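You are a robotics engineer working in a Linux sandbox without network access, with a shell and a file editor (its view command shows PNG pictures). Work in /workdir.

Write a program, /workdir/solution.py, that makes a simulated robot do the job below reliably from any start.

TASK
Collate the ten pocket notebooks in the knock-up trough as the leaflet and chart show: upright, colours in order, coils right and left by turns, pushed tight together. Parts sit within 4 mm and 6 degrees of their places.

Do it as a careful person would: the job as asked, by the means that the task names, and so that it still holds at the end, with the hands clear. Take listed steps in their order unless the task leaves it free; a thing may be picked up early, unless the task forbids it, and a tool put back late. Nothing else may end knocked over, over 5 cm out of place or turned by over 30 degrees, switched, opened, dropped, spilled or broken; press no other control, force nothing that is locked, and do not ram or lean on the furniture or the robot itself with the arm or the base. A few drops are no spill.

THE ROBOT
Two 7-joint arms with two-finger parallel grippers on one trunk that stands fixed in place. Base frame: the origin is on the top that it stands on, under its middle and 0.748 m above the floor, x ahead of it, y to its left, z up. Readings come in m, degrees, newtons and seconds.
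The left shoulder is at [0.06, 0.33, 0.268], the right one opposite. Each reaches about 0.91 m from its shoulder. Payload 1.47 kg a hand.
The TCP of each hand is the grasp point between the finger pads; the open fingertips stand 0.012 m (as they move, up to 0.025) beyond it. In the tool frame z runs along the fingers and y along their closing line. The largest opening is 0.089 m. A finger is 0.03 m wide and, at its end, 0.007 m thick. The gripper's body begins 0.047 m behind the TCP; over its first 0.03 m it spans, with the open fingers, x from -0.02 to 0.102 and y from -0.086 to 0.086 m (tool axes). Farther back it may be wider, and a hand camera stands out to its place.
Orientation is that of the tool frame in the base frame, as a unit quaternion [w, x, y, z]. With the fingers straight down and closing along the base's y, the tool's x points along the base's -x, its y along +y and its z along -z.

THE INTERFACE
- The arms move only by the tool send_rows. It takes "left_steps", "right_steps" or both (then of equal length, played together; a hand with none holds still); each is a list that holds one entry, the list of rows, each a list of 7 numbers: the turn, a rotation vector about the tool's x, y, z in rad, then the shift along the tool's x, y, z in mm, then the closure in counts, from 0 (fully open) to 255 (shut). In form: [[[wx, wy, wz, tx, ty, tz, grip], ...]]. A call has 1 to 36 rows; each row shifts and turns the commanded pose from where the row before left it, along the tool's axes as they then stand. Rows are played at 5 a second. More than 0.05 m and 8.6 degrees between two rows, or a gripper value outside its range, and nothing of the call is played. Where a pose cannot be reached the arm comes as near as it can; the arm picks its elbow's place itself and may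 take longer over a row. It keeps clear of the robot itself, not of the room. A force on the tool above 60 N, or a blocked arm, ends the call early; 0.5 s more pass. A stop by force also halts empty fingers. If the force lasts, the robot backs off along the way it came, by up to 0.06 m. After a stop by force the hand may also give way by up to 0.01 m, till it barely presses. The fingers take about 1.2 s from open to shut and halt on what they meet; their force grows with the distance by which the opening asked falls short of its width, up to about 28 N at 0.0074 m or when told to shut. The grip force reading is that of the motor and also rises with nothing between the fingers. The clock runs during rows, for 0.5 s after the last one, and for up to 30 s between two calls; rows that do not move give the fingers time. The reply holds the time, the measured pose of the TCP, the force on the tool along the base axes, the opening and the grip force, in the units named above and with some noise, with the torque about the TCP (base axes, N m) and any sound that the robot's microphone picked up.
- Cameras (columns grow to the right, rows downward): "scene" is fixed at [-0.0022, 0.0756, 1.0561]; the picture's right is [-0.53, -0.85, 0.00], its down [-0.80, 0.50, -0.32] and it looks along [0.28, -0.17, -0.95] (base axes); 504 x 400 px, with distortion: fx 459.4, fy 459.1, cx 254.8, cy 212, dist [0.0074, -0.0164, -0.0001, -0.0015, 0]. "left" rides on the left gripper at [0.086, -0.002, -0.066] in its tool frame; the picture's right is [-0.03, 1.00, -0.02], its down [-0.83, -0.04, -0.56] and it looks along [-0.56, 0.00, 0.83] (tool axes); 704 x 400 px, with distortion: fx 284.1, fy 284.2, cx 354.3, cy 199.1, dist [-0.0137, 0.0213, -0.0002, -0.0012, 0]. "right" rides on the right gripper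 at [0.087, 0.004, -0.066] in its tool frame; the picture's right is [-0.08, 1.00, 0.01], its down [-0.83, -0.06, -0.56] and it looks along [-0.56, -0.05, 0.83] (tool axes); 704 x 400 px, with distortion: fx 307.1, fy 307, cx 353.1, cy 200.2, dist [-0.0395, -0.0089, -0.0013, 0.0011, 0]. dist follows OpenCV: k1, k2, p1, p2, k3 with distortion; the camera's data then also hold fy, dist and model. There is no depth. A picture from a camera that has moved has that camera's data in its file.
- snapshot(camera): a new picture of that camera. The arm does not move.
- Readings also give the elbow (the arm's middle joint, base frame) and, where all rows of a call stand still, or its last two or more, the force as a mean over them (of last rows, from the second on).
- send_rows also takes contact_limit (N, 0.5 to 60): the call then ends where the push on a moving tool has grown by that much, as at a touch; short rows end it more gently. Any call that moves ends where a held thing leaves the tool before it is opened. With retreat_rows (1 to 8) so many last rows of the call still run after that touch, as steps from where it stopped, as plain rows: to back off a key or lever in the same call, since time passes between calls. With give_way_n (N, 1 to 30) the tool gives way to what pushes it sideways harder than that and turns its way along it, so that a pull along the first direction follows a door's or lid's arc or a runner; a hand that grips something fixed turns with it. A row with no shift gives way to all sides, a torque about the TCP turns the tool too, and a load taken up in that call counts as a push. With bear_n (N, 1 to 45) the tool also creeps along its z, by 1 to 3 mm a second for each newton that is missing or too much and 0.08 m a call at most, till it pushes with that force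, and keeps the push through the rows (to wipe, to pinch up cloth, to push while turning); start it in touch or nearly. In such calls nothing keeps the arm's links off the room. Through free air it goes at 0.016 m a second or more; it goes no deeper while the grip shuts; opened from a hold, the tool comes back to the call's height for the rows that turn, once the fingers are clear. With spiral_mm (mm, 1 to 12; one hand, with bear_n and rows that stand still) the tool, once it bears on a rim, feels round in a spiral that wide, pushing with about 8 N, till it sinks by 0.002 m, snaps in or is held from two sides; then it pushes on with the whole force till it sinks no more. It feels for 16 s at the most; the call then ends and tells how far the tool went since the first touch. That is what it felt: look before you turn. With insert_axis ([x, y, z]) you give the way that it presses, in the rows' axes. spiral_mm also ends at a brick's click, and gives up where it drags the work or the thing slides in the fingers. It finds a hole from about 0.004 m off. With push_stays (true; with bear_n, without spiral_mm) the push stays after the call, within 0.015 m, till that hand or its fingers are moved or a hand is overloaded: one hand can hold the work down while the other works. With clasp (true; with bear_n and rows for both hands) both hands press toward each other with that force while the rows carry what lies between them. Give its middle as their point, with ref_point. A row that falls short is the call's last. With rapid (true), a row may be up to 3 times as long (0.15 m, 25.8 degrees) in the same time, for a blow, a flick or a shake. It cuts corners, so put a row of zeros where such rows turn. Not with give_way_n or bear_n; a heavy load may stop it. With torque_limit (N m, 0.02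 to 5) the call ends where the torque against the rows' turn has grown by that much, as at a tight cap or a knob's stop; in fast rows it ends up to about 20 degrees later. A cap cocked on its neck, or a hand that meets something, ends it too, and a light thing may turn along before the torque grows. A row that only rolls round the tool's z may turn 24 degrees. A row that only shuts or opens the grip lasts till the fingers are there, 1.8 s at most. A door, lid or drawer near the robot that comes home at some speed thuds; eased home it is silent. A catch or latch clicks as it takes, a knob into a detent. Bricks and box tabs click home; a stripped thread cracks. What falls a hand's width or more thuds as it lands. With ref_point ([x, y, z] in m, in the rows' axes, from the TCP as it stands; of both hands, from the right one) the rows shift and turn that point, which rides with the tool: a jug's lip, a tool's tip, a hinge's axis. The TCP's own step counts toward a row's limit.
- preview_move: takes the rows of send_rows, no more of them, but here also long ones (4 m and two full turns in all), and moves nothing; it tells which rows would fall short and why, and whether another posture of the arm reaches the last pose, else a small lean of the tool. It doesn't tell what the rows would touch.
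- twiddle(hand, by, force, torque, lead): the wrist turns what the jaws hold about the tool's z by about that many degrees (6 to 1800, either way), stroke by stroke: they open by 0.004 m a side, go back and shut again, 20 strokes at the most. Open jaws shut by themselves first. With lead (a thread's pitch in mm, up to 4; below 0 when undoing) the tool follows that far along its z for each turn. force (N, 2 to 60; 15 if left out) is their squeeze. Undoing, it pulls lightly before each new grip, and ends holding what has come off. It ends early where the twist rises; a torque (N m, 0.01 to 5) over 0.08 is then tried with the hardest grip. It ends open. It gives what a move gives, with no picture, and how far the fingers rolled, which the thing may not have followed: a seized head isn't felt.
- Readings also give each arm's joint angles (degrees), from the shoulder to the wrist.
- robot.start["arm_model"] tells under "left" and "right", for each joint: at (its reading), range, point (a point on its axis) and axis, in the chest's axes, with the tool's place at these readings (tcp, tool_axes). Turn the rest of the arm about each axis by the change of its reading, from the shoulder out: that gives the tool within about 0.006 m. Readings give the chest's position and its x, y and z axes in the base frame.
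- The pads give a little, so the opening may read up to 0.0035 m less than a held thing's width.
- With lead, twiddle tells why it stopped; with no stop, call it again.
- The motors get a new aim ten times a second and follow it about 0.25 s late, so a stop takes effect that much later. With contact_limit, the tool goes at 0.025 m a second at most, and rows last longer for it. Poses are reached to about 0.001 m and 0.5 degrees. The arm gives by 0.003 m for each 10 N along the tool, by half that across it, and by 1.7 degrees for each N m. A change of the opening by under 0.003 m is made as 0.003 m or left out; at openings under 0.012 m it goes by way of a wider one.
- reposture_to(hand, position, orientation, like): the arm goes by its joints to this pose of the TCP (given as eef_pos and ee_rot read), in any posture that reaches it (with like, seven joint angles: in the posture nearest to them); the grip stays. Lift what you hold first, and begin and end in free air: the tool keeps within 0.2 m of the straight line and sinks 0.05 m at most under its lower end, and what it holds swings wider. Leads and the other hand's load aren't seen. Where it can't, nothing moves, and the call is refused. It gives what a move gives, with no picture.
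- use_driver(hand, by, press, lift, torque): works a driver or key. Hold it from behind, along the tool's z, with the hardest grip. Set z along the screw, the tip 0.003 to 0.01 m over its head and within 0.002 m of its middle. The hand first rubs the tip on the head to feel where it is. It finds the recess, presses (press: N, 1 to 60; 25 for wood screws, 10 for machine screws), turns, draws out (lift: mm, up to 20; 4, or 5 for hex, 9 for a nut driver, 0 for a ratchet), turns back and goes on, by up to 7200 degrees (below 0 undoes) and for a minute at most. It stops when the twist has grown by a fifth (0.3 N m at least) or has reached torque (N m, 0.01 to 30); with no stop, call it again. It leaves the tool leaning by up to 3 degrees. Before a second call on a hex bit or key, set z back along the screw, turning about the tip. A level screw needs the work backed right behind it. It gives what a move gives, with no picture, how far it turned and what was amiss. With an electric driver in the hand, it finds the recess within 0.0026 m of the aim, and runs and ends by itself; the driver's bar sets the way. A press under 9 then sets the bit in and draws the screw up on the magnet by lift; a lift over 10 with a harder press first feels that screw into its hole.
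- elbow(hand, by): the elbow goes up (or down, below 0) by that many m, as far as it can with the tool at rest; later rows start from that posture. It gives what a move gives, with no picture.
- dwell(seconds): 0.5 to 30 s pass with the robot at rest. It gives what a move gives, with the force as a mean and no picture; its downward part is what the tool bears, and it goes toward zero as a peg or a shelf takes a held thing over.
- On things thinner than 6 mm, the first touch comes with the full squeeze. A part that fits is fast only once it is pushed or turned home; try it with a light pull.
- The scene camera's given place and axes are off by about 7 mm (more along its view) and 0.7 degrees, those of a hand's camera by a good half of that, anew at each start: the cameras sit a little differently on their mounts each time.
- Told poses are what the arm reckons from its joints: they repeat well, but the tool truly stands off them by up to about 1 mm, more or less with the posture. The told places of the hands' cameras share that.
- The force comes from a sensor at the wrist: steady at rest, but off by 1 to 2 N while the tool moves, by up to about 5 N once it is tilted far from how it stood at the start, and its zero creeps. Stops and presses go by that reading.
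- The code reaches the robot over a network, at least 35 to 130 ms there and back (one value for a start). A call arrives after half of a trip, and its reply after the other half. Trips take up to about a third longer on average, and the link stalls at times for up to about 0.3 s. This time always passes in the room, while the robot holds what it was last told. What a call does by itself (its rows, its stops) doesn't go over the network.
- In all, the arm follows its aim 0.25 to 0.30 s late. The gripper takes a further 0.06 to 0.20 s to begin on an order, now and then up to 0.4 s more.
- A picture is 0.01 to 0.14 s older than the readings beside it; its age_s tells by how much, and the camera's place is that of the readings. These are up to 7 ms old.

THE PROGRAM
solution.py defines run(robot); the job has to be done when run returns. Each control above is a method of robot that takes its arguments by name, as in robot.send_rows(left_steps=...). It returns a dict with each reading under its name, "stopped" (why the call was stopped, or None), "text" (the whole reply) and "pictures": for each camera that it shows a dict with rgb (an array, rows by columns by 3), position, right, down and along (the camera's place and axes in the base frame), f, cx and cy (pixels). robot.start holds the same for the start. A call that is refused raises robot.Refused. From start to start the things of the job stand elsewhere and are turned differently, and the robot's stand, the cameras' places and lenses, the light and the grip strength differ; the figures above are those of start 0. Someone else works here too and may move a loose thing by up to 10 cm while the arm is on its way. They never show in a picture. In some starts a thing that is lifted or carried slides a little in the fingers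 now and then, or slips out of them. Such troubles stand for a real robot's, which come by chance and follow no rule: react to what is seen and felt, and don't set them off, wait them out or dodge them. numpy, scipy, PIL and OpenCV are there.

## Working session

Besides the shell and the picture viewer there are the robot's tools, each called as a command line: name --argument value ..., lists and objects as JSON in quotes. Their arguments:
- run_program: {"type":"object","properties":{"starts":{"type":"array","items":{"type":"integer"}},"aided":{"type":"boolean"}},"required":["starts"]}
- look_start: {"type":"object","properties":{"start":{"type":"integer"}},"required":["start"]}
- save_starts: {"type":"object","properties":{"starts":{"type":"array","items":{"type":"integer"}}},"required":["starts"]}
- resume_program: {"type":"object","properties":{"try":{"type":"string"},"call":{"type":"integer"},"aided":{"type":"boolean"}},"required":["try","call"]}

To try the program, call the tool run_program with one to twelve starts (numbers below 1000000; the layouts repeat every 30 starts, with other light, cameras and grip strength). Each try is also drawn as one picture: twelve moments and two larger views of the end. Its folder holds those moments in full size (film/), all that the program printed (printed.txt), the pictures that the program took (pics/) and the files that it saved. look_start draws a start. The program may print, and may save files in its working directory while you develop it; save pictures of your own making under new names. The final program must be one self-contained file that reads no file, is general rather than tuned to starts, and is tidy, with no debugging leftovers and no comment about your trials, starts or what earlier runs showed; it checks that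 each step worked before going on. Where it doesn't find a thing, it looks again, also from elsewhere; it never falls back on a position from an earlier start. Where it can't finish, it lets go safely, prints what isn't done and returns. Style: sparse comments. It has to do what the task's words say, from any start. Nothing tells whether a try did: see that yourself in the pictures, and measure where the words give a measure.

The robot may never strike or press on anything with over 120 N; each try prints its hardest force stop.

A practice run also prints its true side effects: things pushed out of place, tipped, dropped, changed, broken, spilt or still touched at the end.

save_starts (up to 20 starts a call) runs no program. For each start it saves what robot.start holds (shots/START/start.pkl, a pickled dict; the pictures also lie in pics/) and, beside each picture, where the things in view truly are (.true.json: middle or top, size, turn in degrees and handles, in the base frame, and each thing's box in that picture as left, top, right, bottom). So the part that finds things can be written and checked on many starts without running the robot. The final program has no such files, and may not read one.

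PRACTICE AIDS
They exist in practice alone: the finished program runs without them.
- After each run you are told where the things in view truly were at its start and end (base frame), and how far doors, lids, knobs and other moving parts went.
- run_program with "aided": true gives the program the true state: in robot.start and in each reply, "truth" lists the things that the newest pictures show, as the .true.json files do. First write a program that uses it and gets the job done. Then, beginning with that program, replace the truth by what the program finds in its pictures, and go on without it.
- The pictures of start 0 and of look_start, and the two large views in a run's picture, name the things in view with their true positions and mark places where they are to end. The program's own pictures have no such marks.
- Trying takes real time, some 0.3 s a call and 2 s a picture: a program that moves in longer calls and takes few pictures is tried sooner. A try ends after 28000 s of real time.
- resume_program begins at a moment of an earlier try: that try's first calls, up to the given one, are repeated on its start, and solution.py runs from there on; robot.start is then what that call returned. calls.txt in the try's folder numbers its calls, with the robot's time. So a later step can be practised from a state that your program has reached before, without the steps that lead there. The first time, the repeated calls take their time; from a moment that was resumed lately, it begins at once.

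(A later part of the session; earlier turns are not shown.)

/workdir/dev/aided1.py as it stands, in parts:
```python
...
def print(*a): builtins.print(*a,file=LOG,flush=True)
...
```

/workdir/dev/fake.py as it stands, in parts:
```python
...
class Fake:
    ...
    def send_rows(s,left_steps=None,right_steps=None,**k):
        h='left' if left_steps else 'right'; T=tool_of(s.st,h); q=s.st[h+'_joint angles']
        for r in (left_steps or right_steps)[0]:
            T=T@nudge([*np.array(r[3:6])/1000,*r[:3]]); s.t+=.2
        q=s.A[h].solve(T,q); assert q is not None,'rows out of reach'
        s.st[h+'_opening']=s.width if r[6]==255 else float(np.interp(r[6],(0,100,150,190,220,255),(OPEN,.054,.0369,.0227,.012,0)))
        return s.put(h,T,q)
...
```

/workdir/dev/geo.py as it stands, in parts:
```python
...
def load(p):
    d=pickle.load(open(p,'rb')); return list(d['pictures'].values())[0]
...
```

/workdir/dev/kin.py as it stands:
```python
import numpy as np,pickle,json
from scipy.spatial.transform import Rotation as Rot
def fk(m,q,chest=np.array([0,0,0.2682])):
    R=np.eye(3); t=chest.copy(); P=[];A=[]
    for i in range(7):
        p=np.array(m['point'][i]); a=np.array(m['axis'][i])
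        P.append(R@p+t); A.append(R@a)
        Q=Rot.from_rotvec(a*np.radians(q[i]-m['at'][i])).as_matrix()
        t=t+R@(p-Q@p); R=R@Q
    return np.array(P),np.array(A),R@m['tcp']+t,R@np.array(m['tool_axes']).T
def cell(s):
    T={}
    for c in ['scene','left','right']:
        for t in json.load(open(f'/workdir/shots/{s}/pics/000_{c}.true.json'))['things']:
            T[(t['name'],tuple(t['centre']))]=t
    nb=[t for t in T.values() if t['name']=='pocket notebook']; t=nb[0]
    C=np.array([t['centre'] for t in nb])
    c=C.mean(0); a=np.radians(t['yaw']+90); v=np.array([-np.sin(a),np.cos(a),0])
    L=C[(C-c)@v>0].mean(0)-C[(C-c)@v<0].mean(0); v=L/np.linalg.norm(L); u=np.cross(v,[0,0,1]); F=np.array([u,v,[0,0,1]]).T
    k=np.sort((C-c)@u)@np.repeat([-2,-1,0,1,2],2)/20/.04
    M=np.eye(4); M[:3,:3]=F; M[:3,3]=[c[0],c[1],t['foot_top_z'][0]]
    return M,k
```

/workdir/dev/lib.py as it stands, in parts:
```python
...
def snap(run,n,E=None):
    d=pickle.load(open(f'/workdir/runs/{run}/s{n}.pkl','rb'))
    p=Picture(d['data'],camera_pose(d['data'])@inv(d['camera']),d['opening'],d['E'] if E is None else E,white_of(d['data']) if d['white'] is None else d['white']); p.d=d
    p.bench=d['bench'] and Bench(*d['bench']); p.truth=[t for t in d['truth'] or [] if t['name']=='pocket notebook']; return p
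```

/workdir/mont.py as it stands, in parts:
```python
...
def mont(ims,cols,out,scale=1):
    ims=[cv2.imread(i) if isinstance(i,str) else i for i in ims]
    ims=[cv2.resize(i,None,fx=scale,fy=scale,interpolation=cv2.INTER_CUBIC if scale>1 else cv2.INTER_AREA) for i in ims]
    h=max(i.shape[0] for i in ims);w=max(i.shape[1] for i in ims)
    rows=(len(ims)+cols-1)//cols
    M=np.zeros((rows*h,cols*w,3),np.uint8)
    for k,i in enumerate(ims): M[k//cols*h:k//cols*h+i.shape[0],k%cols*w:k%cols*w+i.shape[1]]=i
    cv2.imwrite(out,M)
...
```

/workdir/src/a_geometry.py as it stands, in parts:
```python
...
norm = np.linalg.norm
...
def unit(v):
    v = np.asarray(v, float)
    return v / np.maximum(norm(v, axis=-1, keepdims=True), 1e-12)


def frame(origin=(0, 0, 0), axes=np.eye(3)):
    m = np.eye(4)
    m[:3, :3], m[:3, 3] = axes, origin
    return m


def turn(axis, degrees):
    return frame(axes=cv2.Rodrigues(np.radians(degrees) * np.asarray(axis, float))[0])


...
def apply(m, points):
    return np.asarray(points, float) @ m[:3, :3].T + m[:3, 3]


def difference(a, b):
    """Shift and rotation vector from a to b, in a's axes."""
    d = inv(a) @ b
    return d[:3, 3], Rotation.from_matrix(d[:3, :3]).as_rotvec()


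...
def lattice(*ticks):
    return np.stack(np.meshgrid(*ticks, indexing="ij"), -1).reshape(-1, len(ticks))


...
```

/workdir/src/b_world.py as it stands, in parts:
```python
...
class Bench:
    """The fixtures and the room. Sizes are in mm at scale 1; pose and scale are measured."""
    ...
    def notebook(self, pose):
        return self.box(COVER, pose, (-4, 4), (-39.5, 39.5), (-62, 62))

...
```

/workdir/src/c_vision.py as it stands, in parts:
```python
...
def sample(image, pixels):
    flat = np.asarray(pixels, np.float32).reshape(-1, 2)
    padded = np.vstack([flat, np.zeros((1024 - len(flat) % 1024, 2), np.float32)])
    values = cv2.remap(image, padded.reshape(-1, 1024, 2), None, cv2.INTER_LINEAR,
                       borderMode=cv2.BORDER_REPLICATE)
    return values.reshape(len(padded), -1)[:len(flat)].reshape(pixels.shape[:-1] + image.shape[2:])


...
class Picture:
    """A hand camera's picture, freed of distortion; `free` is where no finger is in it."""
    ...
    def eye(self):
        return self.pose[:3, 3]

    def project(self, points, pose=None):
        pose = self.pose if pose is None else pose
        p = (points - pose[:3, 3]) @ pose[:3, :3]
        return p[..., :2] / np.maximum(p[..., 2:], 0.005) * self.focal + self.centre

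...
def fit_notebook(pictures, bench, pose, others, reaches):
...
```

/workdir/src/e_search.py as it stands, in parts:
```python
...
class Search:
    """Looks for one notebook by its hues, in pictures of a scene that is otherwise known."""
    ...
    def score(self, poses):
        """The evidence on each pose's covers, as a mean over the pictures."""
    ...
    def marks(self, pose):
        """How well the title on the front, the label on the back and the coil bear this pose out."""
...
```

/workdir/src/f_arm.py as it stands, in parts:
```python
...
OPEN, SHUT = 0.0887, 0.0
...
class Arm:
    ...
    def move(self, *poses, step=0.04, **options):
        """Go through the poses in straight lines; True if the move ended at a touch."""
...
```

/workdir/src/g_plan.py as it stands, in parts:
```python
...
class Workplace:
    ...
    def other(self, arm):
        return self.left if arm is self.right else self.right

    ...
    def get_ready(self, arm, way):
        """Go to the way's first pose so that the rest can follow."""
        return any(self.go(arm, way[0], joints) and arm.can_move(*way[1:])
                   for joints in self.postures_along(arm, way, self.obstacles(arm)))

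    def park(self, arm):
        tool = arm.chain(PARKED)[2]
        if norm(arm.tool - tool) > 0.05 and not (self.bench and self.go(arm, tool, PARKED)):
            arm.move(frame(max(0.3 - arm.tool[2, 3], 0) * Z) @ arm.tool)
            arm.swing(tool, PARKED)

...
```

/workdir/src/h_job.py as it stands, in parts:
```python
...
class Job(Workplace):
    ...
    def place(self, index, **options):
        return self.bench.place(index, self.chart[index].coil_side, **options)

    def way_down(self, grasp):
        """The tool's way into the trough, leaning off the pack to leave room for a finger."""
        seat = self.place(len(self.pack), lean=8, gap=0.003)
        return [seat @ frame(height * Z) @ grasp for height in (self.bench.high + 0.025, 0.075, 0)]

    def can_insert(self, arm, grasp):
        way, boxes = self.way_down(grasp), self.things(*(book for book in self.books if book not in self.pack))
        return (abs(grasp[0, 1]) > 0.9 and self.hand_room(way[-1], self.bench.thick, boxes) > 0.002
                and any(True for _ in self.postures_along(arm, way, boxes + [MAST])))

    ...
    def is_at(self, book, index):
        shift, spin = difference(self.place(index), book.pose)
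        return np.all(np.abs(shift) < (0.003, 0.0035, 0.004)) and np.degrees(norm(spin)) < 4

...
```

```bash
cd /workdir && cat src/d_read.py dev/t6.py dev/fake.py dev/t5.py; ls runs | tail -40; ls runs/012_start43; cat runs/012_start43/log.txt | tail -40
```

```text
# ---------------------------------------------------------------- chart and covers

Entry = collections.namedtuple("Entry", "hues coil_side")


def read_chart(picture, bench):
    """The chart's entries in order, or None; `hues` are those of a cover's upper and lower part."""
    grid = lattice([0], np.arange(0.36, 0, -0.001), np.arange(0, -0.46, -0.001))[:, [0, 2, 1]]
    pixels = picture.project(apply(bench.boards, grid)).reshape(360, 460, 2)
    flat = sample(picture.rgb, pixels)
    vivid = (sample(picture.saturation * picture.free, pixels) > 0.33).astype(np.uint8)
    stats = cv2.connectedComponentsWithStats(cv2.morphologyEx(vivid, cv2.MORPH_OPEN, np.ones((21, 21))))[2]
    patches = sorted([(x, y, w, h) for x, y, w, h, area in stats[1:]
                      if 25 < w < 65 and 40 < h < 95 and area > 0.7 * w * h], key=lambda p: p[1])
    if len(patches) != 10:
        return None
    entries = []
    for x, y, w, h in sorted(patches[:5]) + sorted(patches[5:]):
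        patch = flat[y + 4:y + h - 4, x + 6:x + w - 6]
        hues = hue_and_saturation([patch[:h // 3].mean((0, 1)), patch[-h // 7:].mean((0, 1))])[0]
        beside_arrows = flat[np.r_[y:y + h // 3, y + h - h // 3:y + h]]
        left, right = beside_arrows[:, max(x - 4, 0):x].mean(), beside_arrows[:, x + w:x + w + 4].mean()
        entries.append(Entry(hues, 1 if left < right else -1))
    by_turns = all(a.coil_side != b.coil_side for a, b in zip(entries, entries[1:]))
    return entries if by_turns else None


def surface_colour(pictures, bench, pose, spots, normal, boxes):
    """The mean colour at a notebook's spots (mm), and how squarely and fully they were seen."""
    points = apply(pose, spots * bench.mm)
    total, weight = np.zeros(3), 1e-6
    for picture in pictures:
        square = np.maximum(unit(picture.eye - points) @ pose[:3, :3] @ normal, 0)
        weights = square ** 3 * picture.sees(points, boxes, 0.001) / len(points)
        total += weights @ sample(picture.rgb, picture.project(points)) * 200 / picture.brightness
        weight += weights.sum()
    return total / weight, weight


def hue_mismatch(pictures, bench, pose, boxes, entries):
    """How far the cover that faces the robot is from each entry's hue; a back has the tones swapped."""
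    back = int(pose[:3, 0] @ bench.pose[:3, 0] < 0)
    spots = lattice([8 * back - 4], np.linspace(-30, 26, 8), (52, 55, 58))
    colour, _ = surface_colour(pictures, bench, pose, spots, (2 * back - 1) * X, boxes)
    return hue_gap(hue_and_saturation(colour)[0], np.array([entry.hues[back] for entry in entries]))


def coil_evidence(pictures, bench, pose, boxes):
    """Above zero if the long edges look as this pose says: the coil dark, the pages white."""
    evidence = 0
    for y in (38.5, -39.5):
        spots = lattice((-1, 1), [y], np.linspace(-50, 50, 41))
        colour, seen = surface_colour(pictures, bench, pose, spots, np.sign(y) * Y, boxes)
        evidence += np.sign(y) * min(seen / 0.05, 1) * np.clip(1 - colour.mean() / 125, -0.5, 0.5)
    return evidence


from lib import *
import time
def test(pics,b,hues,boxes,name):
    t=time.time(); S=Search(pics,b,hues,boxes); t1=time.time()
    P=S.best_pose(apply(b.pose,lattice(np.arange(-.35,.25,.01),np.arange(-.5,.5,.01),np.arange(-.004,.15,.012))))
    if P is None: print(name,'none'); return []
    tr=min([t for p in pics for t in p.truth if t['name']=='pocket notebook'],key=lambda t:norm(t['centre']-P[:3,3]))
    print(name,(P[:3,3]-tr['centre'])*1000,tr['tilt'],round(np.degrees(np.arccos(P[2,2]))),round(S.support,2),S.score(P[None])*100,np.array([S.marks(P@turn(a,180)) for a in (0*X,X,Y,Z)]),round(t1-t,1),round(time.time()-t1,1))
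    return [draw(pics[0],[b.pages(P)],boxes+[b.pages(P)],sc=1)[::2,::2]]+[cv2.cvtColor((e*60+128).astype(np.uint8),cv2.COLOR_GRAY2BGR) for e in S.evidence[:3]]
if __name__=='__main__':
    pics=[snap('012_start38',n) for n in range(9,14)]; b=pics[0].bench; bk=pics[0].d['books']
    ims=test(pics,b,[h for P,h,s in bk if not s][0],b.fixtures+b.room+[b.notebook(P) for P,h,s in bk if s],'38')
    for run,n0 in (('012_start34',15),('012_start14',8)):
        pics=[snap(run,n) for n in range(n0,n0+5)]; b=pics[0].bench; bk=pics[0].d['books']
        ims+=test(pics,b,[h for P,h,s in bk if not s][0],b.fixtures+b.room+[b.notebook(P) for P,h,s in bk if s],run)
    mont(ims,4,'v/a.png')
import lib
from lib import *
import kin,time
LOGS=[]
lib.log=lambda *a:LOGS.append(a)
HUES=dict(P=(333,336),R=(355,356),G=(135,135),B=(208,205),U=(320,285),O=(50,32))
class Fake:
    class Refused(Exception): pass
    def __init__(s,n):
        s.start=pickle.load(open(f'shots/{n}/start.pkl','rb')); s.st=dict(s.start); s.A={h:Arm(s,h) for h in ('left','right')}; s.t=0; s.swings=[]; s.width=0.008
    def put(s,h,T,q,stopped=None):
        x=Rotation.from_matrix(T[:3,:3]).as_quat(); s.st.update({h+'_eef_pos':T[:3,3],h+'_ee_rot':[x[3],*x[:3]],h+'_joint angles':q,'stopped':stopped}); return dict(s.st)
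    def reposture_to(s,hand,position,orientation,like):
        q0=np.array(s.st[hand+'_joint angles']); s.t+=np.abs(like-q0).max()/48+.7; s.swings.append((hand,q0,np.array(like)))
        return s.put(hand,frame(position,Rotation.from_quat([*orientation[1:],orientation[0]]).as_matrix()),like)
    def preview_move(s,**k): return {'text':'every row is in reach'}
    def dwell(s,**k): return dict(s.st,stopped=None)
    def send_rows(s,left_steps=None,right_steps=None,**k):
        h='left' if left_steps else 'right'; T=tool_of(s.st,h); q=s.st[h+'_joint angles']
        for r in (left_steps or right_steps)[0]:
            T=T@nudge([*np.array(r[3:6])/1000,*r[:3]]); s.t+=.2
        q=s.A[h].solve(T,q); assert q is not None,'rows out of reach'
        s.st[h+'_opening']=s.width if r[6]==255 else float(np.interp(r[6],(0,100,150,190,220,255),(OPEN,.054,.0369,.0227,.012,0)))
        return s.put(h,T,q)
def fake_job(n):
    r=Fake(n); j=Job(r); C,s=kin.cell(n); j.snapshot=lambda:None
    g=j.grip
    def grip(arm,book,grasp,way): r.width=grasp.width; LOGS.append(('grip',arm.side,round(grasp.cost,1))); return g(arm,book,grasp,way)
    j.grip=grip
    j.park(j.left); e,a=OVERVIEWS[0]; T=facing(e,np.subtract(a,e),X)@inv(j.right.camera); j.right.swing(T,next(j.right.postures(T)))
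    j.bench=Bench(C,s); j.grasps=grasps_for(j.bench)
    j.books=[Notebook(j.bench.slot(i,1.6),np.array(HUES[c],float)) for i,c in enumerate('BOPRGUGRPB')]
    j.chart=[Entry(np.array(HUES[c],float),1 if i%2 else -1) for i,c in enumerate('PRGBUGRPOB')]
    return r,j
from fake import *
from multiprocessing import Pool
lib.fit_notebook=lambda p,b,pose,o,r:(pose,1)
def one(n):
    LOGS.clear(); t=time.time(); r,j=fake_job(n); first=[]
    for h,a,b in r.swings:
        arm=getattr(j,h); first.append(min(j.room_at(arm,q,j.things()+[MAST]) for q in np.linspace(a,b,30))*1000)
    v=[len(j.look(*x)) for x in SURVEY]+[len(j.look(CHART_EYES[0],(0.27,-0.225,0.215),[Z]))]
    try:
        while len(j.pack)<10: j.collate_next()
        j.push_tight(); j.park(j.right); e=''
    except (Stuck,AssertionError) as x: e=str(x)+str(len(j.pack))
    return f"{n} {np.round(first)} {''.join(map(str,v))} {' '.join(l[1][0]+str(l[2]).rstrip('0.') for l in LOGS if l[0]=='grip')} {[l[1] for l in LOGS if l[0]=='push']} {len(r.swings)} {round(r.t)} cpu {round(time.time()-t)} {e}"
with Pool(2) as p:
    for x in p.imap(one,[int(a) for a in sys.argv[1:]] or range(30)): print(x)
002_start1
004_start24
005_start0
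005_start11
005_start13
005_start25
006_start12
006_start25
007_start0
007_start1
007_start10
007_start14
007_start2
007_start3
007_start4
007_start5
007_start6
007_start7
007_start8
007_start9
008_start1
009_start1
010_start0
010_start25
011_start0
011_start12
011_start25
011_start9
012_start14
012_start31
012_start32
012_start33
012_start34
012_start35
012_start36
012_start37
012_start38
012_start40
012_start41
012_start43
calls.txt
film
film.png
log.txt
pics
printed.txt
s0.pkl
s1.pkl
s10.pkl
s11.pkl
s12.pkl
s2.pkl
s3.pkl
s4.pkl
s5.pkl
s6.pkl
s7.pkl
s8.pkl
s9.pkl
solution.py
102 send_r r 165.2 [ 22.  -0. 166.] [ 40.  -4.   5. 129.  11.  62. 136.] F [0.1, 0.0, 0.2] o 0.0088 stopped in row 2 (right hand): the force on the tool changed by as much as was asked; the 
103 send_r r 166.2 [ 26.  -0. 165.] [ 40.  -3.   5. 129.  11.  62. 136.] F [-0.3, 0.2, -0.5] o 0.0088 
104 send_r r 167.8 [ 26.  -0. 165.] [ 40.  -3.   5. 129.  11.  62. 136.] F [0.1, -0.1, -0.1] o 0.0151 
105 send_r r 169.6 [ 35.  -0. 205.] [ 39.  -5.   5. 123.  10.  69. 136.] F [-0.1, 0.1, -0.3] o 0.0151 
106 send_r r 170.7 [ 34.  -0. 255.] [ 38.  -7.   5. 117.  10.  77. 137.] F [-0.2, 0.1, 0.0] o 0.0151 
107 repost r 172.2 [-38. -10. 222.] [ 28. -26.  36. 139.  -5.  61. 166.] F [0.1, 0.1, -0.2] o 0.0151 
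108 snap 11
placed 4 [-0.1  0.7  0.6  3.   2.3  2.2] 1.0
109 send_r r 173.6 [-38. -10. 222.] [ 28. -26.  36. 139.  -5.  61. 166.] F [0.1, -0.1, -0.1] o 0.0224 
110 repost r 178.3 [ 81. 200. 196.] [ 53.  27.   4.  84.  -3.  68. -25.] F [-0.1, 0.1, -0.1] o 0.0224 
112 send_r r 179.3 [ 82. 199. 182.] [ 53.  28.   4.  86.  -4.  66. -25.] F [-0.2, 0.0, 0.1] o 0.0224 
113 send_r r 181.7 [ 82. 200. 136.] [ 55.  30.   1.  90.  -2.  59. -25.] F [0.0, 0.0, -0.1] o 0.0224 
114 send_r r 183.2 [ 82. 201. 136.] [ 55.  30.   1.  90.  -2.  59. -25.] F [-0.2, 0.0, 0.1] o 0.0088 
115 send_r r 184.7 [ 82. 200. 181.] [ 54.  28.   2.  86.  -3.  66. -26.] F [-0.2, 0.1, -0.9] o 0.0088 
116 send_r r 186.7 [ 84. 199. 294.] [ 54.  27.   3.  69.  -3.  83. -26.] F [0.0, -0.1, -0.5] o 0.0088 
117 repost r 188.5 [ 46.  -0. 321.] [ 42.  -6.  -0. 106.   9.  88. -42.] F [0.1, 0.1, -0.6] o 0.0088 
119 send_r r 190.6 [ 29.   0. 240.] [ 42.  -7.   2. 120.  10.  75. -42.] F [-0.1, -0.1, -0.8] o 0.0088 
120 send_r r 194.7 [ 13.   0. 166.] [ 43.  -5.   3. 130.  11.  62. -43.] F [0.2, -0.3, 1.1] o 0.0088 stopped in row 3 (right hand): the force on the tool changed by as much as was asked; the 
121 send_r r 195.8 [ 17.   0. 166.] [ 43.  -4.   3. 130.  11.  62. -43.] F [-0.2, 0.1, -0.8] o 0.0088 
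122 send_r r 196.8 [ 17.   0. 166.] [ 43.  -4.   3. 130.  11.  62. -43.] F [0.0, -0.1, -0.4] o 0.0156 
123 send_r r 198.6 [ 25.   0. 205.] [ 42.  -6.   2. 125.  10.  69. -43.] F [0.0, 0.1, -0.2] o 0.0156 
124 send_r r 199.7 [ 25.  -0. 255.] [ 42.  -8.   3. 119.  10.  77. -41.] F [0.1, 0.0, -0.3] o 0.0156 
125 repost r 201.9 [  3.  60. 223.] [  55.   13.    2.   98.   -3.   90. -110.] F [0.0, 0.2, 0.0] o 0.0156 
126 snap 12
placed 5 [ 1.2  0.1  0.1 -5.5  3.1 -8.4] 1.0
127 send_r r 203.1 [  3.  60. 223.] [  55.   13.    2.   98.   -3.   90. -110.] F [0.0, 0.1, -0.1] o 0.0224 
128 repost r 205.8 [ 39. 200. 196.] [ 60.  23.  -0.  90.  -1.  66. -23.] F [0.0, -0.1, -0.2] o 0.0224 
130 send_r r 207.5 [ 38. 200. 181.] [ 60.  24.  -0.  92.  -2.  64. -22.] F [0.0, 0.1, 0.1] o 0.0224 
131 send_r r 210.1 [ 40. 201. 136.] [ 60.  27.   0.  95.  -2.  57. -22.] F [0.0, 0.1, 0.0] o 0.0224 
132 send_r r 212.3 [ 40. 200. 136.] [ 59.  27.   0.  95.  -2.  58. -22.] F [0.3, -0.2, 0.0] o 0.0088 
133 send_r r 213.8 [ 39. 199. 183.] [ 59.  23.   1.  92.  -2.  63. -22.] F [-0.1, 0.1, -0.5] o 0.0088 
134 send_r r 215.2 [ 40. 201. 295.] [ 58.  23.   2.  75.  -2.  82. -22.] F [0.2, 0.3, -0.5] o 0.0088 
135 repost r 219.3 [ 38.  -0. 325.] [ 45.  -7.  -2. 106.   9.  88. 139.] F [-0.1, -0.1, -0.8] o 0.0088 
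137 send_r r 220.7 [ 21.   1. 243.] [ 45.  -8.  -1. 121.  10.  75. 139.] F [0.0, 0.1, -0.4] o 0.0088 
138 send_r r 222.6 [ 16.   0. 220.] [ 45.  -7.   0. 124.  10.  72. 139.] F [-0.4, -1.1, -1.4] o 0.0088 stopped in row 2 (right hand): the force on the tool changed by as much as was asked; the 
139 send_r r 223.4 [ 20.   5. 243.] [ 45.  -8.   0. 120.  10.  74. 139.] F [-0.1, 0.1, -0.7] o 0.0088 
140 send_r r 225.1 [ 18.   5. 228.] [ 45.  -7.   0. 123.  10.  72. 139.] F [0.0, -0.1, 0.5] o 0.0088 stopped in row 1 (right hand): the force on the tool changed by as much as was asked; the 
141 send_r r 225.9 [ 19.  -5. 242.] [ 44.  -9.   0. 122.  10.  75. 139.] F [-0.3, 0.2, -0.6] o 0.0088 
142 send_r r 228.4 [ 12.  -6. 206.] [ 44.  -8.   1. 127.  10.  68. 138.] F [0.0, 0.6, -0.9] o 0.0088 stopped in row 2 (right hand): the force on the tool changed by as much as was asked; the 
143 send_r r 229.8 [ 39.   1. 324.] [ 42.  -6.   0. 105.   9.  89. 139.] F [-0.1, 0.1, -0.7] o 0.0088 
```

View /workdir/start0/pics/000_scene.png

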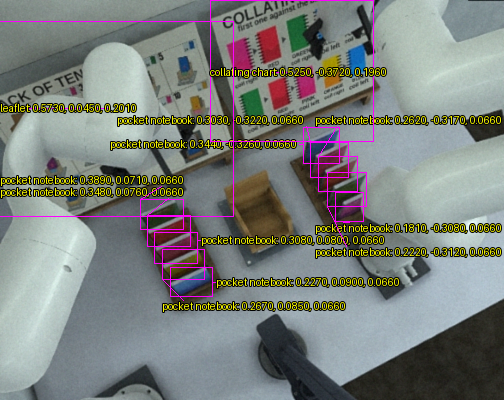

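```bash
cd /workdir && ls v | head -50; ls runs/005_start0/ runs/005_start0/pics | head -60; cat runs/012_start43/printed.txt | head -30
```

```text
a.jpg
a.png
b.png
s1.jpg
s2.jpg
s3.jpg
runs/005_start0/:
calls.txt
cell.pkl
chart.pkl
film
film.png
left0.pkl
left1.pkl
left2.pkl
left3.pkl
left4.pkl
left5.pkl
pics
printed.txt
right0.pkl
right1.pkl
right2.pkl
right3.pkl
right4.pkl
right5.pkl
solution.py

runs/005_start0/pics:
000_left.json
000_left.png
000_right.json
000_right.png
000_scene.json
000_scene.png
005_right.json
005_right.png
008_right.json
008_right.png
010_right.json
010_right.png
013_right.json
013_right.png
015_right.json
015_right.png
018_right.json
018_right.png
020_right.json
020_right.png
025_left.json
025_left.png
027_left.json
027_left.png
029_left.json
029_left.png
032_left.json
032_left.png
034_left.json
034_left.png
037_left.json
037_left.png
Traceback (most recent call last):
  File "solution.py", line 980, in run
    try: _run(Proxy(robot))
         ~~~~^^^^^^^^^^^^^^
  File "solution.py", line 937, in run
    job.collate_next()
    ~~~~~~~~~~~~~~~~^^
  File "solution.py", line 904, in collate_next
    raise Stuck("no insert")
<run_path>.Stuck: no insert
```

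View /workdir/runs/012_start43/film.png

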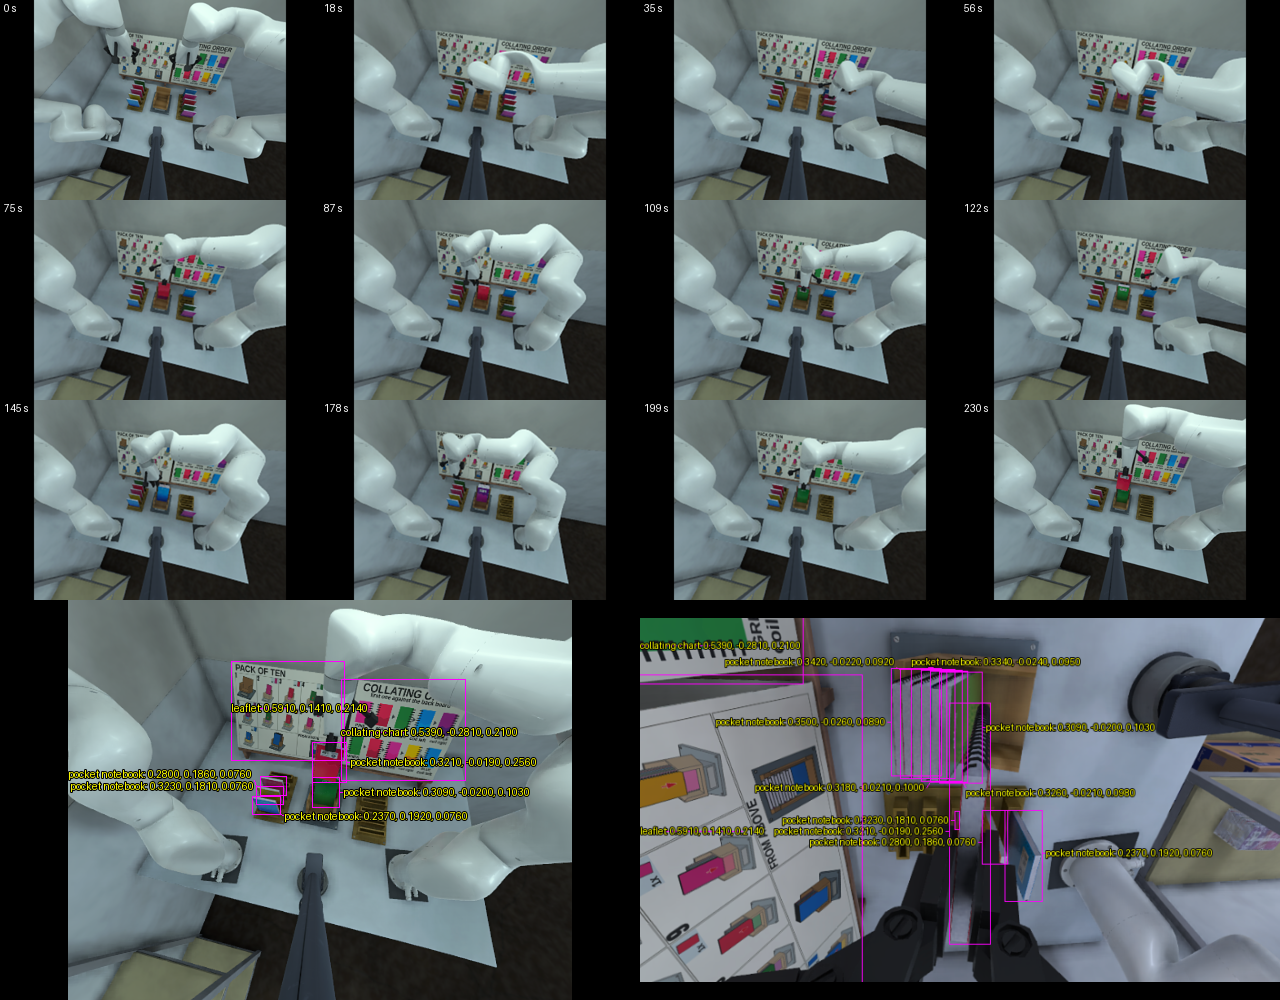

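```bash
cd /workdir && python3 - <<'E'
import pickle
d=pickle.load(open('shots/0/start.pkl','rb')); print(list(d))
E
sed -n 136,143p runs/012_start43/calls.txt | cut -c1-300; for r in 14 34 38; do grep -B3 -A1 MISHAP runs/012_start$r/log.txt | cut -c1-200; done
cat > /tmp/h.py <<'E'

def run(robot):
    r=robot.send_rows(right_steps=[[[0,0,0,0,0,1.5,255],[0]*6+[255],[0]*6+[255]]])
    print({k:v for k,v in r.items() if k not in('pictures','truth','text') and 'left' not in k}); print(r['text'])
E
cat src/*.py /tmp/h.py > solution.py
```

```text
['stopped', 'text', 'time', 'left_eef_pos', 'left_ee_rot', 'left_ft_force', 'left_wrist_torque', 'left_opening', 'left_grasp_force', 'left_joint angles', 'left_elbow', 'right_eef_pos', 'right_ee_rot', 'right_ft_force', 'right_wrist_torque', 'right_opening', 'right_grasp_force', 'right_joint angles', 'right_elbow', 'chest position', 'chest axes', 'pictures', 'arm_model']
136 219.4 s preview_move
137 220.7 s send_rows
138 222.6 s send_rows
139 223.4 s send_rows
140 225.1 s send_rows
141 225.9 s send_rows
142 228.4 s send_rows
143 229.8 s send_rows
39 send_r r 65.2 [  -4. -200.  127.] [ 31. -15.  -2. 150.  -1.  43. -92.] F [-0.5, 0.2, 0.6] o 0.0229 
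40 send_r r 66.7 [  -4. -200.  126.] [ 31. -15.  -2. 150.  -1.  43. -92.] F [-0.9, 0.3, 0.7] o 0.0081 
41 send_r r 68.1 [  -3. -200.  171.] [ 31. -20.  -2. 146.  -1.  53. -92.] F [-0.6, 0.1, 0.0] o 0.0 stopped in row 4 (right hand): the held thing left the tool; the commanded pose is now the
MISHAP a notebook slipped out of the fingers
42 send_r r 69.1 [  -3. -200.  243.] [ 31. -24.  -2. 137.  -1.  66. -92.] F [-0.3, 0.5, 0.3] o 0.0229 
165 send_r r 257.0 [-36. 199. 125.] [ 71.  10.   5. 120.   0.  50. 154.] F [0.1, -0.2, -0.2] o 0.0227 
166 send_r r 258.2 [-36. 199. 125.] [ 71.  10.   5. 120.   0.  50. 154.] F [0.1, -0.1, 0.0] o 0.008 
167 send_r r 259.6 [-37. 201. 171.] [ 71.   7.   6. 117.   1.  57. 152.] F [0.0, -0.7, -0.3] o 0.0 stopped in row 4 (right hand): the held thing left the tool; the commanded pose is now the
MISHAP a notebook slipped out of the fingers
168 send_r r 261.1 [-37. 201. 240.] [ 70.   3.   6. 109.   1.  68. 152.] F [0.3, -0.4, 0.1] o 0.0227 
59 send_r r 100.6 [ -38. -199.  173.] [ -4. -60.  -1. 169.  -1.  72. -90.] F [0.1, -0.2, -0.5] o 0.008 
60 send_r r 101.9 [ -38. -200.  281.] [ -4. -58.  -1. 151.  -1.  89. -91.] F [0.0, 0.0, -0.5] o 0.008 
61 repost r 105.8 [ 50. -64. 305.] [ 17. -26.   5. 128.  -1.  86.  70.] F [0.5, 0.5, -0.1] o 0.0 stopped (right hand): the held thing left the tool; the commanded pose is now the measured
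MISHAP a notebook slipped out of the fingers
62 send_r r 107.0 [ 50. -64. 306.] [ 17. -26.   5. 128.  -1.  86.  70.] F [0.2, 0.0, -0.1] o 0.0228 
```

resume_program --try "012_start43" --call 138 --aided true

```text
start 43: the program ran to its end; ended at 224 s after 1 calls; force stops 0; side effects: ten red is still touched; picture: runs/013_start43/film.png
truly, at the start (base frame, m): pocket notebook middle [0.323, 0.181, 0.076], turned -97.0 degrees; pocket notebook middle [0.366, 0.175, 0.076], turned -97.0 degrees; pocket notebook middle [0.409, 0.17, 0.076], turned -97.0 degrees; pocket notebook middle [0.237, 0.192, 0.076], turned -97.0 degrees; pocket notebook middle [0.186, -0.205, 0.076], turned -97.0 degrees; pocket notebook middle [0.229, -0.21, 0.076], turned -97.0 degrees; pocket notebook middle [0.272, -0.216, 0.076], turned -97.0 degrees; pocket notebook middle [0.315, -0.222, 0.076], turned -97.0 degrees; pocket notebook middle [0.28, 0.186, 0.076], turned -97.0 degrees; pocket notebook middle [0.358, -0.227, 0.076], turned -97.0 degrees; collating chart middle [0.539, -0.281, 0.21], turned -98.0 degrees; leaflet middle [0.591, 0.141, 0.214], turned -97.0 degrees
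truly, at the end (base frame, m): pocket notebook middle [0.323, 0.181, 0.076], turned -97.0 degrees; pocket notebook middle [0.299, -0.018, 0.157], turned 82.0 degrees; pocket notebook middle [0.309, -0.02, 0.103], turned -97.0 degrees; pocket notebook middle [0.237, 0.192, 0.076], turned -97.0 degrees; pocket notebook middle [0.318, -0.021, 0.1], turned 83.0 degrees; pocket notebook middle [0.334, -0.024, 0.095], turned 83.0 degrees; pocket notebook middle [0.342, -0.022, 0.092], turned -97.0 degrees; pocket notebook middle [0.35, -0.026, 0.089], turned 83.0 degrees; pocket notebook middle [0.28, 0.186, 0.076], turned -97.0 degrees; pocket notebook middle [0.326, -0.021, 0.098], turned -97.0 degrees; leaflet middle [0.591, 0.141, 0.214], turned -97.0 degrees; collating chart middle [0.539, -0.281, 0.21], turned -98.0 degrees
{'stopped': None, 'time': 223.8, 'right_eef_pos': [0.3147, -0.0212, 0.2312], 'right_ee_rot': [-0.072, -0.655, 0.748, 0.078], 'right_ft_force': [0.2, -2.3, 2.4], 'right_mean force': [0.08, -2.25, 1.99], 'right_wrist_torque': [-0.15, 0.02, 0.04], 'right_opening': 0.0088, 'right_grasp_force': 27.8, 'right_joint angles': [45.3, -7.4, 0.0, 123.7, 10.0, 71.6, 139.0], 'right_elbow': [0.07, -0.3202, 0.565], "right joints allow a turn about the tool's z of": [30.0, -310.0], 'chest position': [0.0, 0.0, 0.268], 'chest axes': [[1.0, 0.0, 0.0], [0.0, 1.0, 0.0], [0.0, 0.0, 1.0]], 'head pan, tilt': [4.8, 62.1]}
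time: 223.8
left_eef_pos: [0.3412, 0.1332, 0.764]
left_ee_rot: [0.103, 0.896, -0.284, 0.327]
left_ft_force: [-0.1, -0.2, -0.1]
left_mean force: [-0.23, -0.28, -0.15]
left_wrist_torque: [0.02, 0.0, 0.0]
left_opening: 0.0889
left_grasp_force: 0.0
left_joint angles: [42.8, -1.5, -7.1, 27.7, -0.6, 113.7, 0.1]
left_elbow: [0.0971, 0.3052, 0.562]
right_eef_pos: [0.3147, -0.0212, 0.2312]
right_ee_rot: [-0.072, -0.655, 0.748, 0.078]
right_ft_force: [0.2, -2.3, 2.4]
right_mean force: [0.08, -2.25, 1.99]
right_wrist_torque: [-0.15, 0.02, 0.04]
right_opening: 0.0088
right_grasp_force: 27.8
right_joint angles: [45.3, -7.4, 0.0, 123.7, 10.0, 71.6, 139.0]
right_elbow: [0.07, -0.3202, 0.565]
right joints allow a turn about the tool's z of: [30.0, -310.0]
chest position: [0.0, 0.0, 0.268]
chest axes: [[1.0, 0.0, 0.0], [0.0, 1.0, 0.0], [0.0, 0.0, 1.0]]
head pan, tilt: [4.8, 62.1]
```

```bash
cd /workdir && cat > /tmp/e1.py <<'E'
import sys; sys.path.insert(0,'dev'); from ed import sub
sub('f','''        self.opening = reply[self.side + "_opening"]
''','''        self.opening = reply[self.side + "_opening"]
        self.force, self.torque = reply[self.side + "_ft_force"], reply[self.side + "_wrist_torque"]

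    def moment_about(self, point):
        return self.torque + np.cross(self.tool[:3, 3] - point, self.force)
''')
sub('h',('    def insert(self, arm):','    def is_at('),'''    def lower(self, arm, way):
        """Lower the held notebook between the trough's walls, stepping away from one that it meets."""
        inward, across, _ = self.bench.trough[:3, :3].T
        up = unit(way[0][:3, 3] - way[2][:3, 3])
        floor = apply(self.place(len(self.pack)), -self.bench.high / 2 * Z)
        arm.move(way[1])
        at_rest, aside, step = arm.moment_about(floor), 0.0, 0.0
        for _ in range(9):
            arm.move(frame(aside * across - 0.005 * up) @ way[2], contact_limit=4)
            height = (arm.tool - way[2])[:3, 3] @ up
            if height < 26 * self.bench.mm:
                return True
            arm.move(frame(-0.0015 * up) @ arm.tool)
            wall = np.sign((arm.moment_about(floor) - at_rest) @ inward)
            step = -wall * (0.002 if step * wall > 0 else 0.004)
            aside += step
            arm.move(frame(0.006 * up) @ arm.tool, frame(aside * across + (height + 0.005) * up) @ way[2])
        arm.move(way[1], way[0])
        return False

    def insert(self, arm):
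        """Stand the held notebook against the pack; False if it will not go in."""
        way = self.way_down(arm.grasp)
        self.park(self.other(arm))
        if not (self.can_insert(arm, arm.grasp) and self.get_ready(arm, way) and self.lower(arm, way)):
            return False
        arm.move(frame(self.bench.trough[:3, :3] @ (0.004, 0, 0.001)) @ arm.tool, step=0.002)
        arm.let_go(0.015).pose = self.place(len(self.pack))
        arm.move(arm.tool @ frame(-0.04 * Z), step=0.008)
        arm.move(frame(0.05 * Z) @ arm.tool)
        return True

''')
E
python3 /tmp/e1.py
cat > dev/t7.py <<'E'
from lib import *
for run,n0 in (('012_start34',15),('012_start14',8),('012_start38',9)):
    pics=[snap(run,n) for n in range(n0,n0+5)]; b=pics[0].bench; bk=pics[0].d['books']
    P0,h=[(P,h) for P,h,s in bk if not s][0]; boxes=b.fixtures+b.room+[b.notebook(P) for P,h,s in bk if s]
    for sel in ([0],[1],[2],[3],[4],[0,3],[0,1,2,3,4]):
        ps=[pics[i] for i in sel]; S=Search(ps,b,h,boxes)
        P,sup=fit_notebook(ps,b,P0,boxes,(5,4,3,2,2))
        print(run,sel,round(sup,2),S.score(P[None])*100,np.concatenate(difference(P0,P))*1000,np.array([S.marks(P@turn(a,180)) for a in (0*X,X,Y,Z)]))
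for run in ('012_start31','012_start33','012_start43'):
  for n in range(7,13):
    p=snap(run,n); b=p.bench; bk=p.d['books']; k=len(p.d['pack'])
    i=int(np.argmin([norm(P[:3,3]-b.place(k,1)[:3,3]) for P,h,s in bk])); P0,h,_=bk[i]
    boxes=b.fixtures+b.room+[b.notebook(P) for j,(P,_,s) in enumerate(bk) if j!=i]
    S=Search([p],b,h,boxes); P,sup=fit_notebook([p],b,P0,boxes,(5,4,3,2,2))
    print(run,n,round(sup,2),S.score(P[None])*100,np.array([S.marks(P@turn(a,180)) for a in (0*X,X,Y,Z)]))
E
python3 dev/t7.py
```

```text
012_start34 [0] 1.0 [13.3] [ -2.1  -0.5   0.2  -1.7 -26.3   0.2] [ 0.5 -0.5  0.5 -0.5]
012_start34 [1] 1.0 [-2.3] [ -1.4   0.    1.1  -4.1 -18.7   3.6] [ 0.3 -0.   0.   0. ]
012_start34 [2] 0.0 [0.] [ 0.  0.  0.  0.  0. -0.] [0. 0. 0. 0.]
012_start34 [3] 1.0 [10.] [ -1.5  -1.1  -0.   -9.5 -36.1   2.1] [ 0.8 -0.5  0.5 -0.5]
012_start34 [4] 0.0 [0.] [ 0.  0.  0.  0.  0. -0.] [0. 0. 0. 0.]
012_start34 [0, 3] 0.99 [11.2] [ -1.9  -0.2   0.1   2.3 -29.    1.1] [ 0.8 -0.5  0.5 -0.4]
012_start34 [0, 1, 2, 3, 4] 0.99 [4.1] [ -1.9  -0.2  -0.5   0.6 -24.6   0.9] [ 1.1 -0.5  0.5 -0.4]
012_start14 [0] 0.96 [18.6] [ -1.3  -0.4  -0.9   4.5 -10.5   0.6] [ 0.3 -0.4  0.4 -0.7]
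012_start14 [1] 1.0 [-2.7] [ -0.8  -0.4   0.1  -0.3 -15.5   1. ] [ 0.2 -0.2  0.2 -0.2]
012_start14 [2] 0.89 [-1.4] [ -0.4  -0.2  -0.6   4.5 -24.9 -18.4] [ 0.3 -0.3  0.3 -0.3]
012_start14 [3] 1.0 [-3.4] [ -0.4  -1.2  -0.7   5.8 -14.6  -6.9] [ 0.4 -0.3  0.3 -0.3]
012_start14 [4] 0.0 [0.] [-0.  0.  0. -0. -0. -0.] [0. 0. 0. 0.]
012_start14 [0, 3] 0.99 [7.6] [ -0.5  -1.6  -1.8   3.2 -13.1  -4.1] [ 0.4 -0.4  0.3 -0.6]
012_start14 [0, 1, 2, 3, 4] 0.96 [2.3] [ -0.7  -1.4  -1.4   3.6 -14.1  -2.5] [ 0.4 -0.3  0.3 -0.6]
012_start38 [0] 0.16 [-37.4] [  1.6   1.2  -0.1   1.7   3.1 -33.7] [ 0.3 -0.3  0.2 -0.1]
012_start38 [1] 0.17 [-1.4] [-1.1  0.2  0.   0.7  4.8  9. ] [0. 0. 0. 0.]
012_start38 [2] 0.5 [-0.4] [-2.4  0.7  0.1  7.8 31.  31.7] [ 0.3 -0.3  0.3 -0.3]
012_start38 [3] 0.16 [-20.7] [ 1.1 -0.6  0.1 14.5 17.  -2.2] [ 0.5 -0.4  0.4 -0.4]
012_start38 [4] 0.0 [0.] [ 0. -0. -0. -0. -0. -0.] [0. 0. 0. 0.]
012_start38 [0, 3] 0.16 [-28.2] [  0.7  -1.    0.7 -29.8  35.5  12.1] [ 0.5 -0.3  0.3 -0.1]
012_start38 [0, 1, 2, 3, 4] 0.21 [-12.2] [ 0.1  1.   0.1 -0.7 69.8 64.7] [ 0.6 -0.4  0.3 -0.2]
012_start31 7 0.86 [28.8] [ 2.6 -0.2  0.2  0.2]
012_start31 8 0.96 [-144.1] [ 0.  -0.1 -1.4 -0.6]
012_start31 9 0.95 [-85.2] [ 2.3 -0.1  0.1  0.2]
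012_start31 10 0.94 [-124.9] [ 0.3 -0.  -0.2 -0.9]
012_start31 11 0.9 [-121.9] [ 2.1 -1.4 -0.  -0. ]
012_start31 12 0.91 [-87.2] [ 0.1 -0.1 -0.5 -0.8]
012_start33 7 0.95 [-7.7] [ 2.7 -1.2  0.   0.1]
012_start33 8 1.0 [-117.3] [ 0.3 -0.2 -1.1 -0.8]
012_start33 9 1.0 [-120.5] [ 2.  -1.   0.1  0.1]
012_start33 10 1.0 [-106.3] [ 0.3 -0.  -0.2 -0.9]
012_start33 11 1.0 [-133.9] [ 2.6 -1.4  0.   0.2]
012_start33 12 0.96 [-129.5] [ 0.3 -0.1 -0.5 -0.8]
012_start43 7 1.0 [-31.2] [ 2.9 -1.2  0.   0.2]
012_start43 8 0.96 [-146.1] [ 0.  -0.1 -1.2 -0.6]
012_start43 9 1.0 [-101.6] [ 2.2 -0.8  0.1  0.2]
012_start43 10 1.0 [-135.4] [ 0.   0.  -0.4 -0.7]
012_start43 11 1.0 [-128.4] [ 2.8 -1.3 -0.   0.3]
012_start43 12 1.0 [-102.3] [ 0.1 -0.1 -0.8 -0.7]
```

```bash
cd /workdir && cat > dev/t8.py <<'E'
from lib import *
ims=[]
for run in ('012_start31','012_start33','012_start36'):
  for n in range(7,17):
    p=snap(run,n); b=p.bench; bk=p.d['books']; k=len(p.d['pack'])
    P=b.place(k,1); g=lattice([-4],np.arange(68,-68,-.7),np.arange(45,-45,-.7))[:,[0,2,1]]
    im=sample(p.rgb,p.project(apply(P,g*b.mm)).reshape(195,129,2)); ims.append(np.clip(im[...,::-1]*1.3,0,255).astype(np.uint8))
mont(ims,10,'v/a.png')
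E
python3 dev/t8.py
```

```text
(no output)
```

View /workdir/v/a.png

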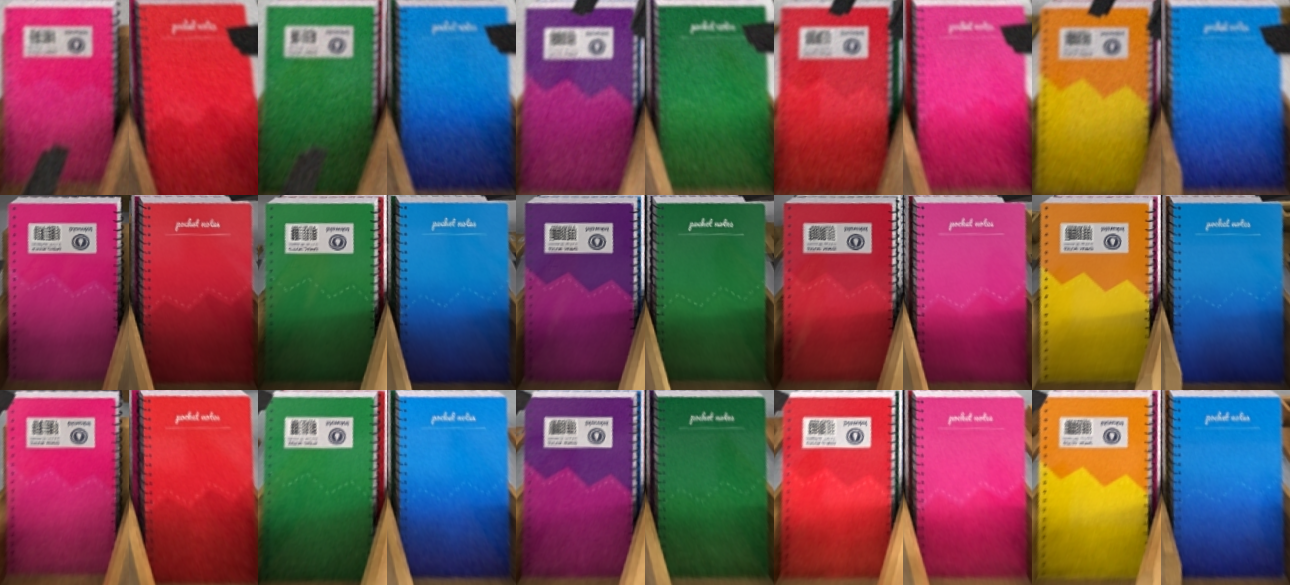

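```bash
cd /workdir && cat > dev/t9.py <<'E'
from lib import *
import kin
best=None
C,s=kin.cell(0); b=Bench(C,s)
import json
out=[]
for f in glob.glob('runs/00[1-5]_start0/pics/*.json'):
    d=json.load(open(f))
    if 'scene' in f: continue
    try: d['rgb']=cv2.imread(f[:-5]+'.png')[...,::-1]; p=Picture(d,frame((0,0,5)),OPEN,np.eye(4),np.ones(3))
    except Exception as e: continue
    c=apply(b.boards,(0,.2,.18)); q=p.project(c); dist=norm(c-p.eye)
    if 100<q[0]<600 and 80<q[1]<320: out.append((dist/abs(unit(c-p.eye)@b.boards[:3,0]),f,p))
out.sort(key=lambda o:o[0]); print([(round(o[0],2),o[1]) for o in out[:4]])
p=out[0][2]; g=lattice([0],np.arange(.36,0,-.0005),np.arange(.45,0,-.0005))[:,[0,2,1]]
cv2.imwrite('v/a.png',np.clip(sample(p.rgb,p.project(apply(b.boards,g)).reshape(720,900,2))[...,::-1]*1.2,0,255).astype(np.uint8))
E
python3 dev/t9.py
```

```text
[]Traceback (most recent call last):
  File "/workdir/dev/t9.py", line 15, in <module>
    p=out[0][2]; g=lattice([0],np.arange(.36,0,-.0005),np.arange(.45,0,-.0005))[:,[0,2,1]]
      ~~~^^^
IndexError: list index out of range
```

View /workdir/v/a.png

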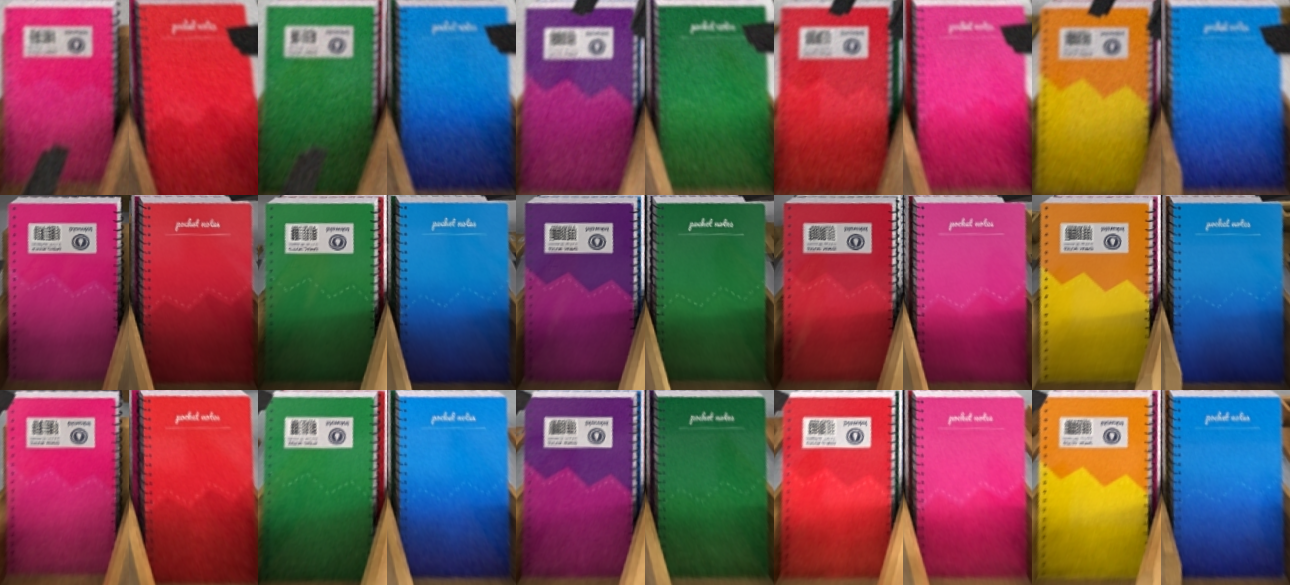

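```bash
cd /workdir && ls runs | head -8; ls runs/00[1-3]_start*/pics | head -70 | tr '\n' ' '; cat runs/005_start0/pics/005_right.json | head -c 600
```

```text
002_start1
004_start24
005_start0
005_start11
005_start13
005_start25
006_start12
006_start25
000_left.json 000_left.png 000_right.json 000_right.png 000_scene.json 000_scene.png {"position": [0.131, -0.0177, 0.4677], "right": [0.0706, 0.9974, -0.0136], "down": [0.8281, -0.051, 0.5582], "along": [0.5561, -0.0507, -0.8295], "f": 307.1, "cx": 353.1, "cy": 200.2, "fy": 307.0, "dist": [-0.0395, -0.0089, -0.0013, 0.0011, 0], "model": "radial", "age_s": 0.043}
```

```bash
cd /workdir && sed -i 's/if 100<q\[0\]<600 and 80<q\[1\]<320/if 40<q[0]<660 and 30<q[1]<370/; s/runs\/00\[1-5\]_start0/runs\/0*_start0/; s/frame((0,0,5))/camera_pose(d)@frame((0,-.3,.2))/; s/except Exception as e: continue/except Exception as e: print(e); continue/' dev/t9.py && python3 dev/t9.py | tail -3
```

```text
[(np.float64(0.33), 'runs/011_start0/pics/000_left.json'), (np.float64(0.33), 'runs/007_start0/pics/000_left.json'), (np.float64(0.33), 'runs/010_start0/pics/000_left.json'), (np.float64(0.33), 'runs/005_start0/pics/000_left.json')]
```

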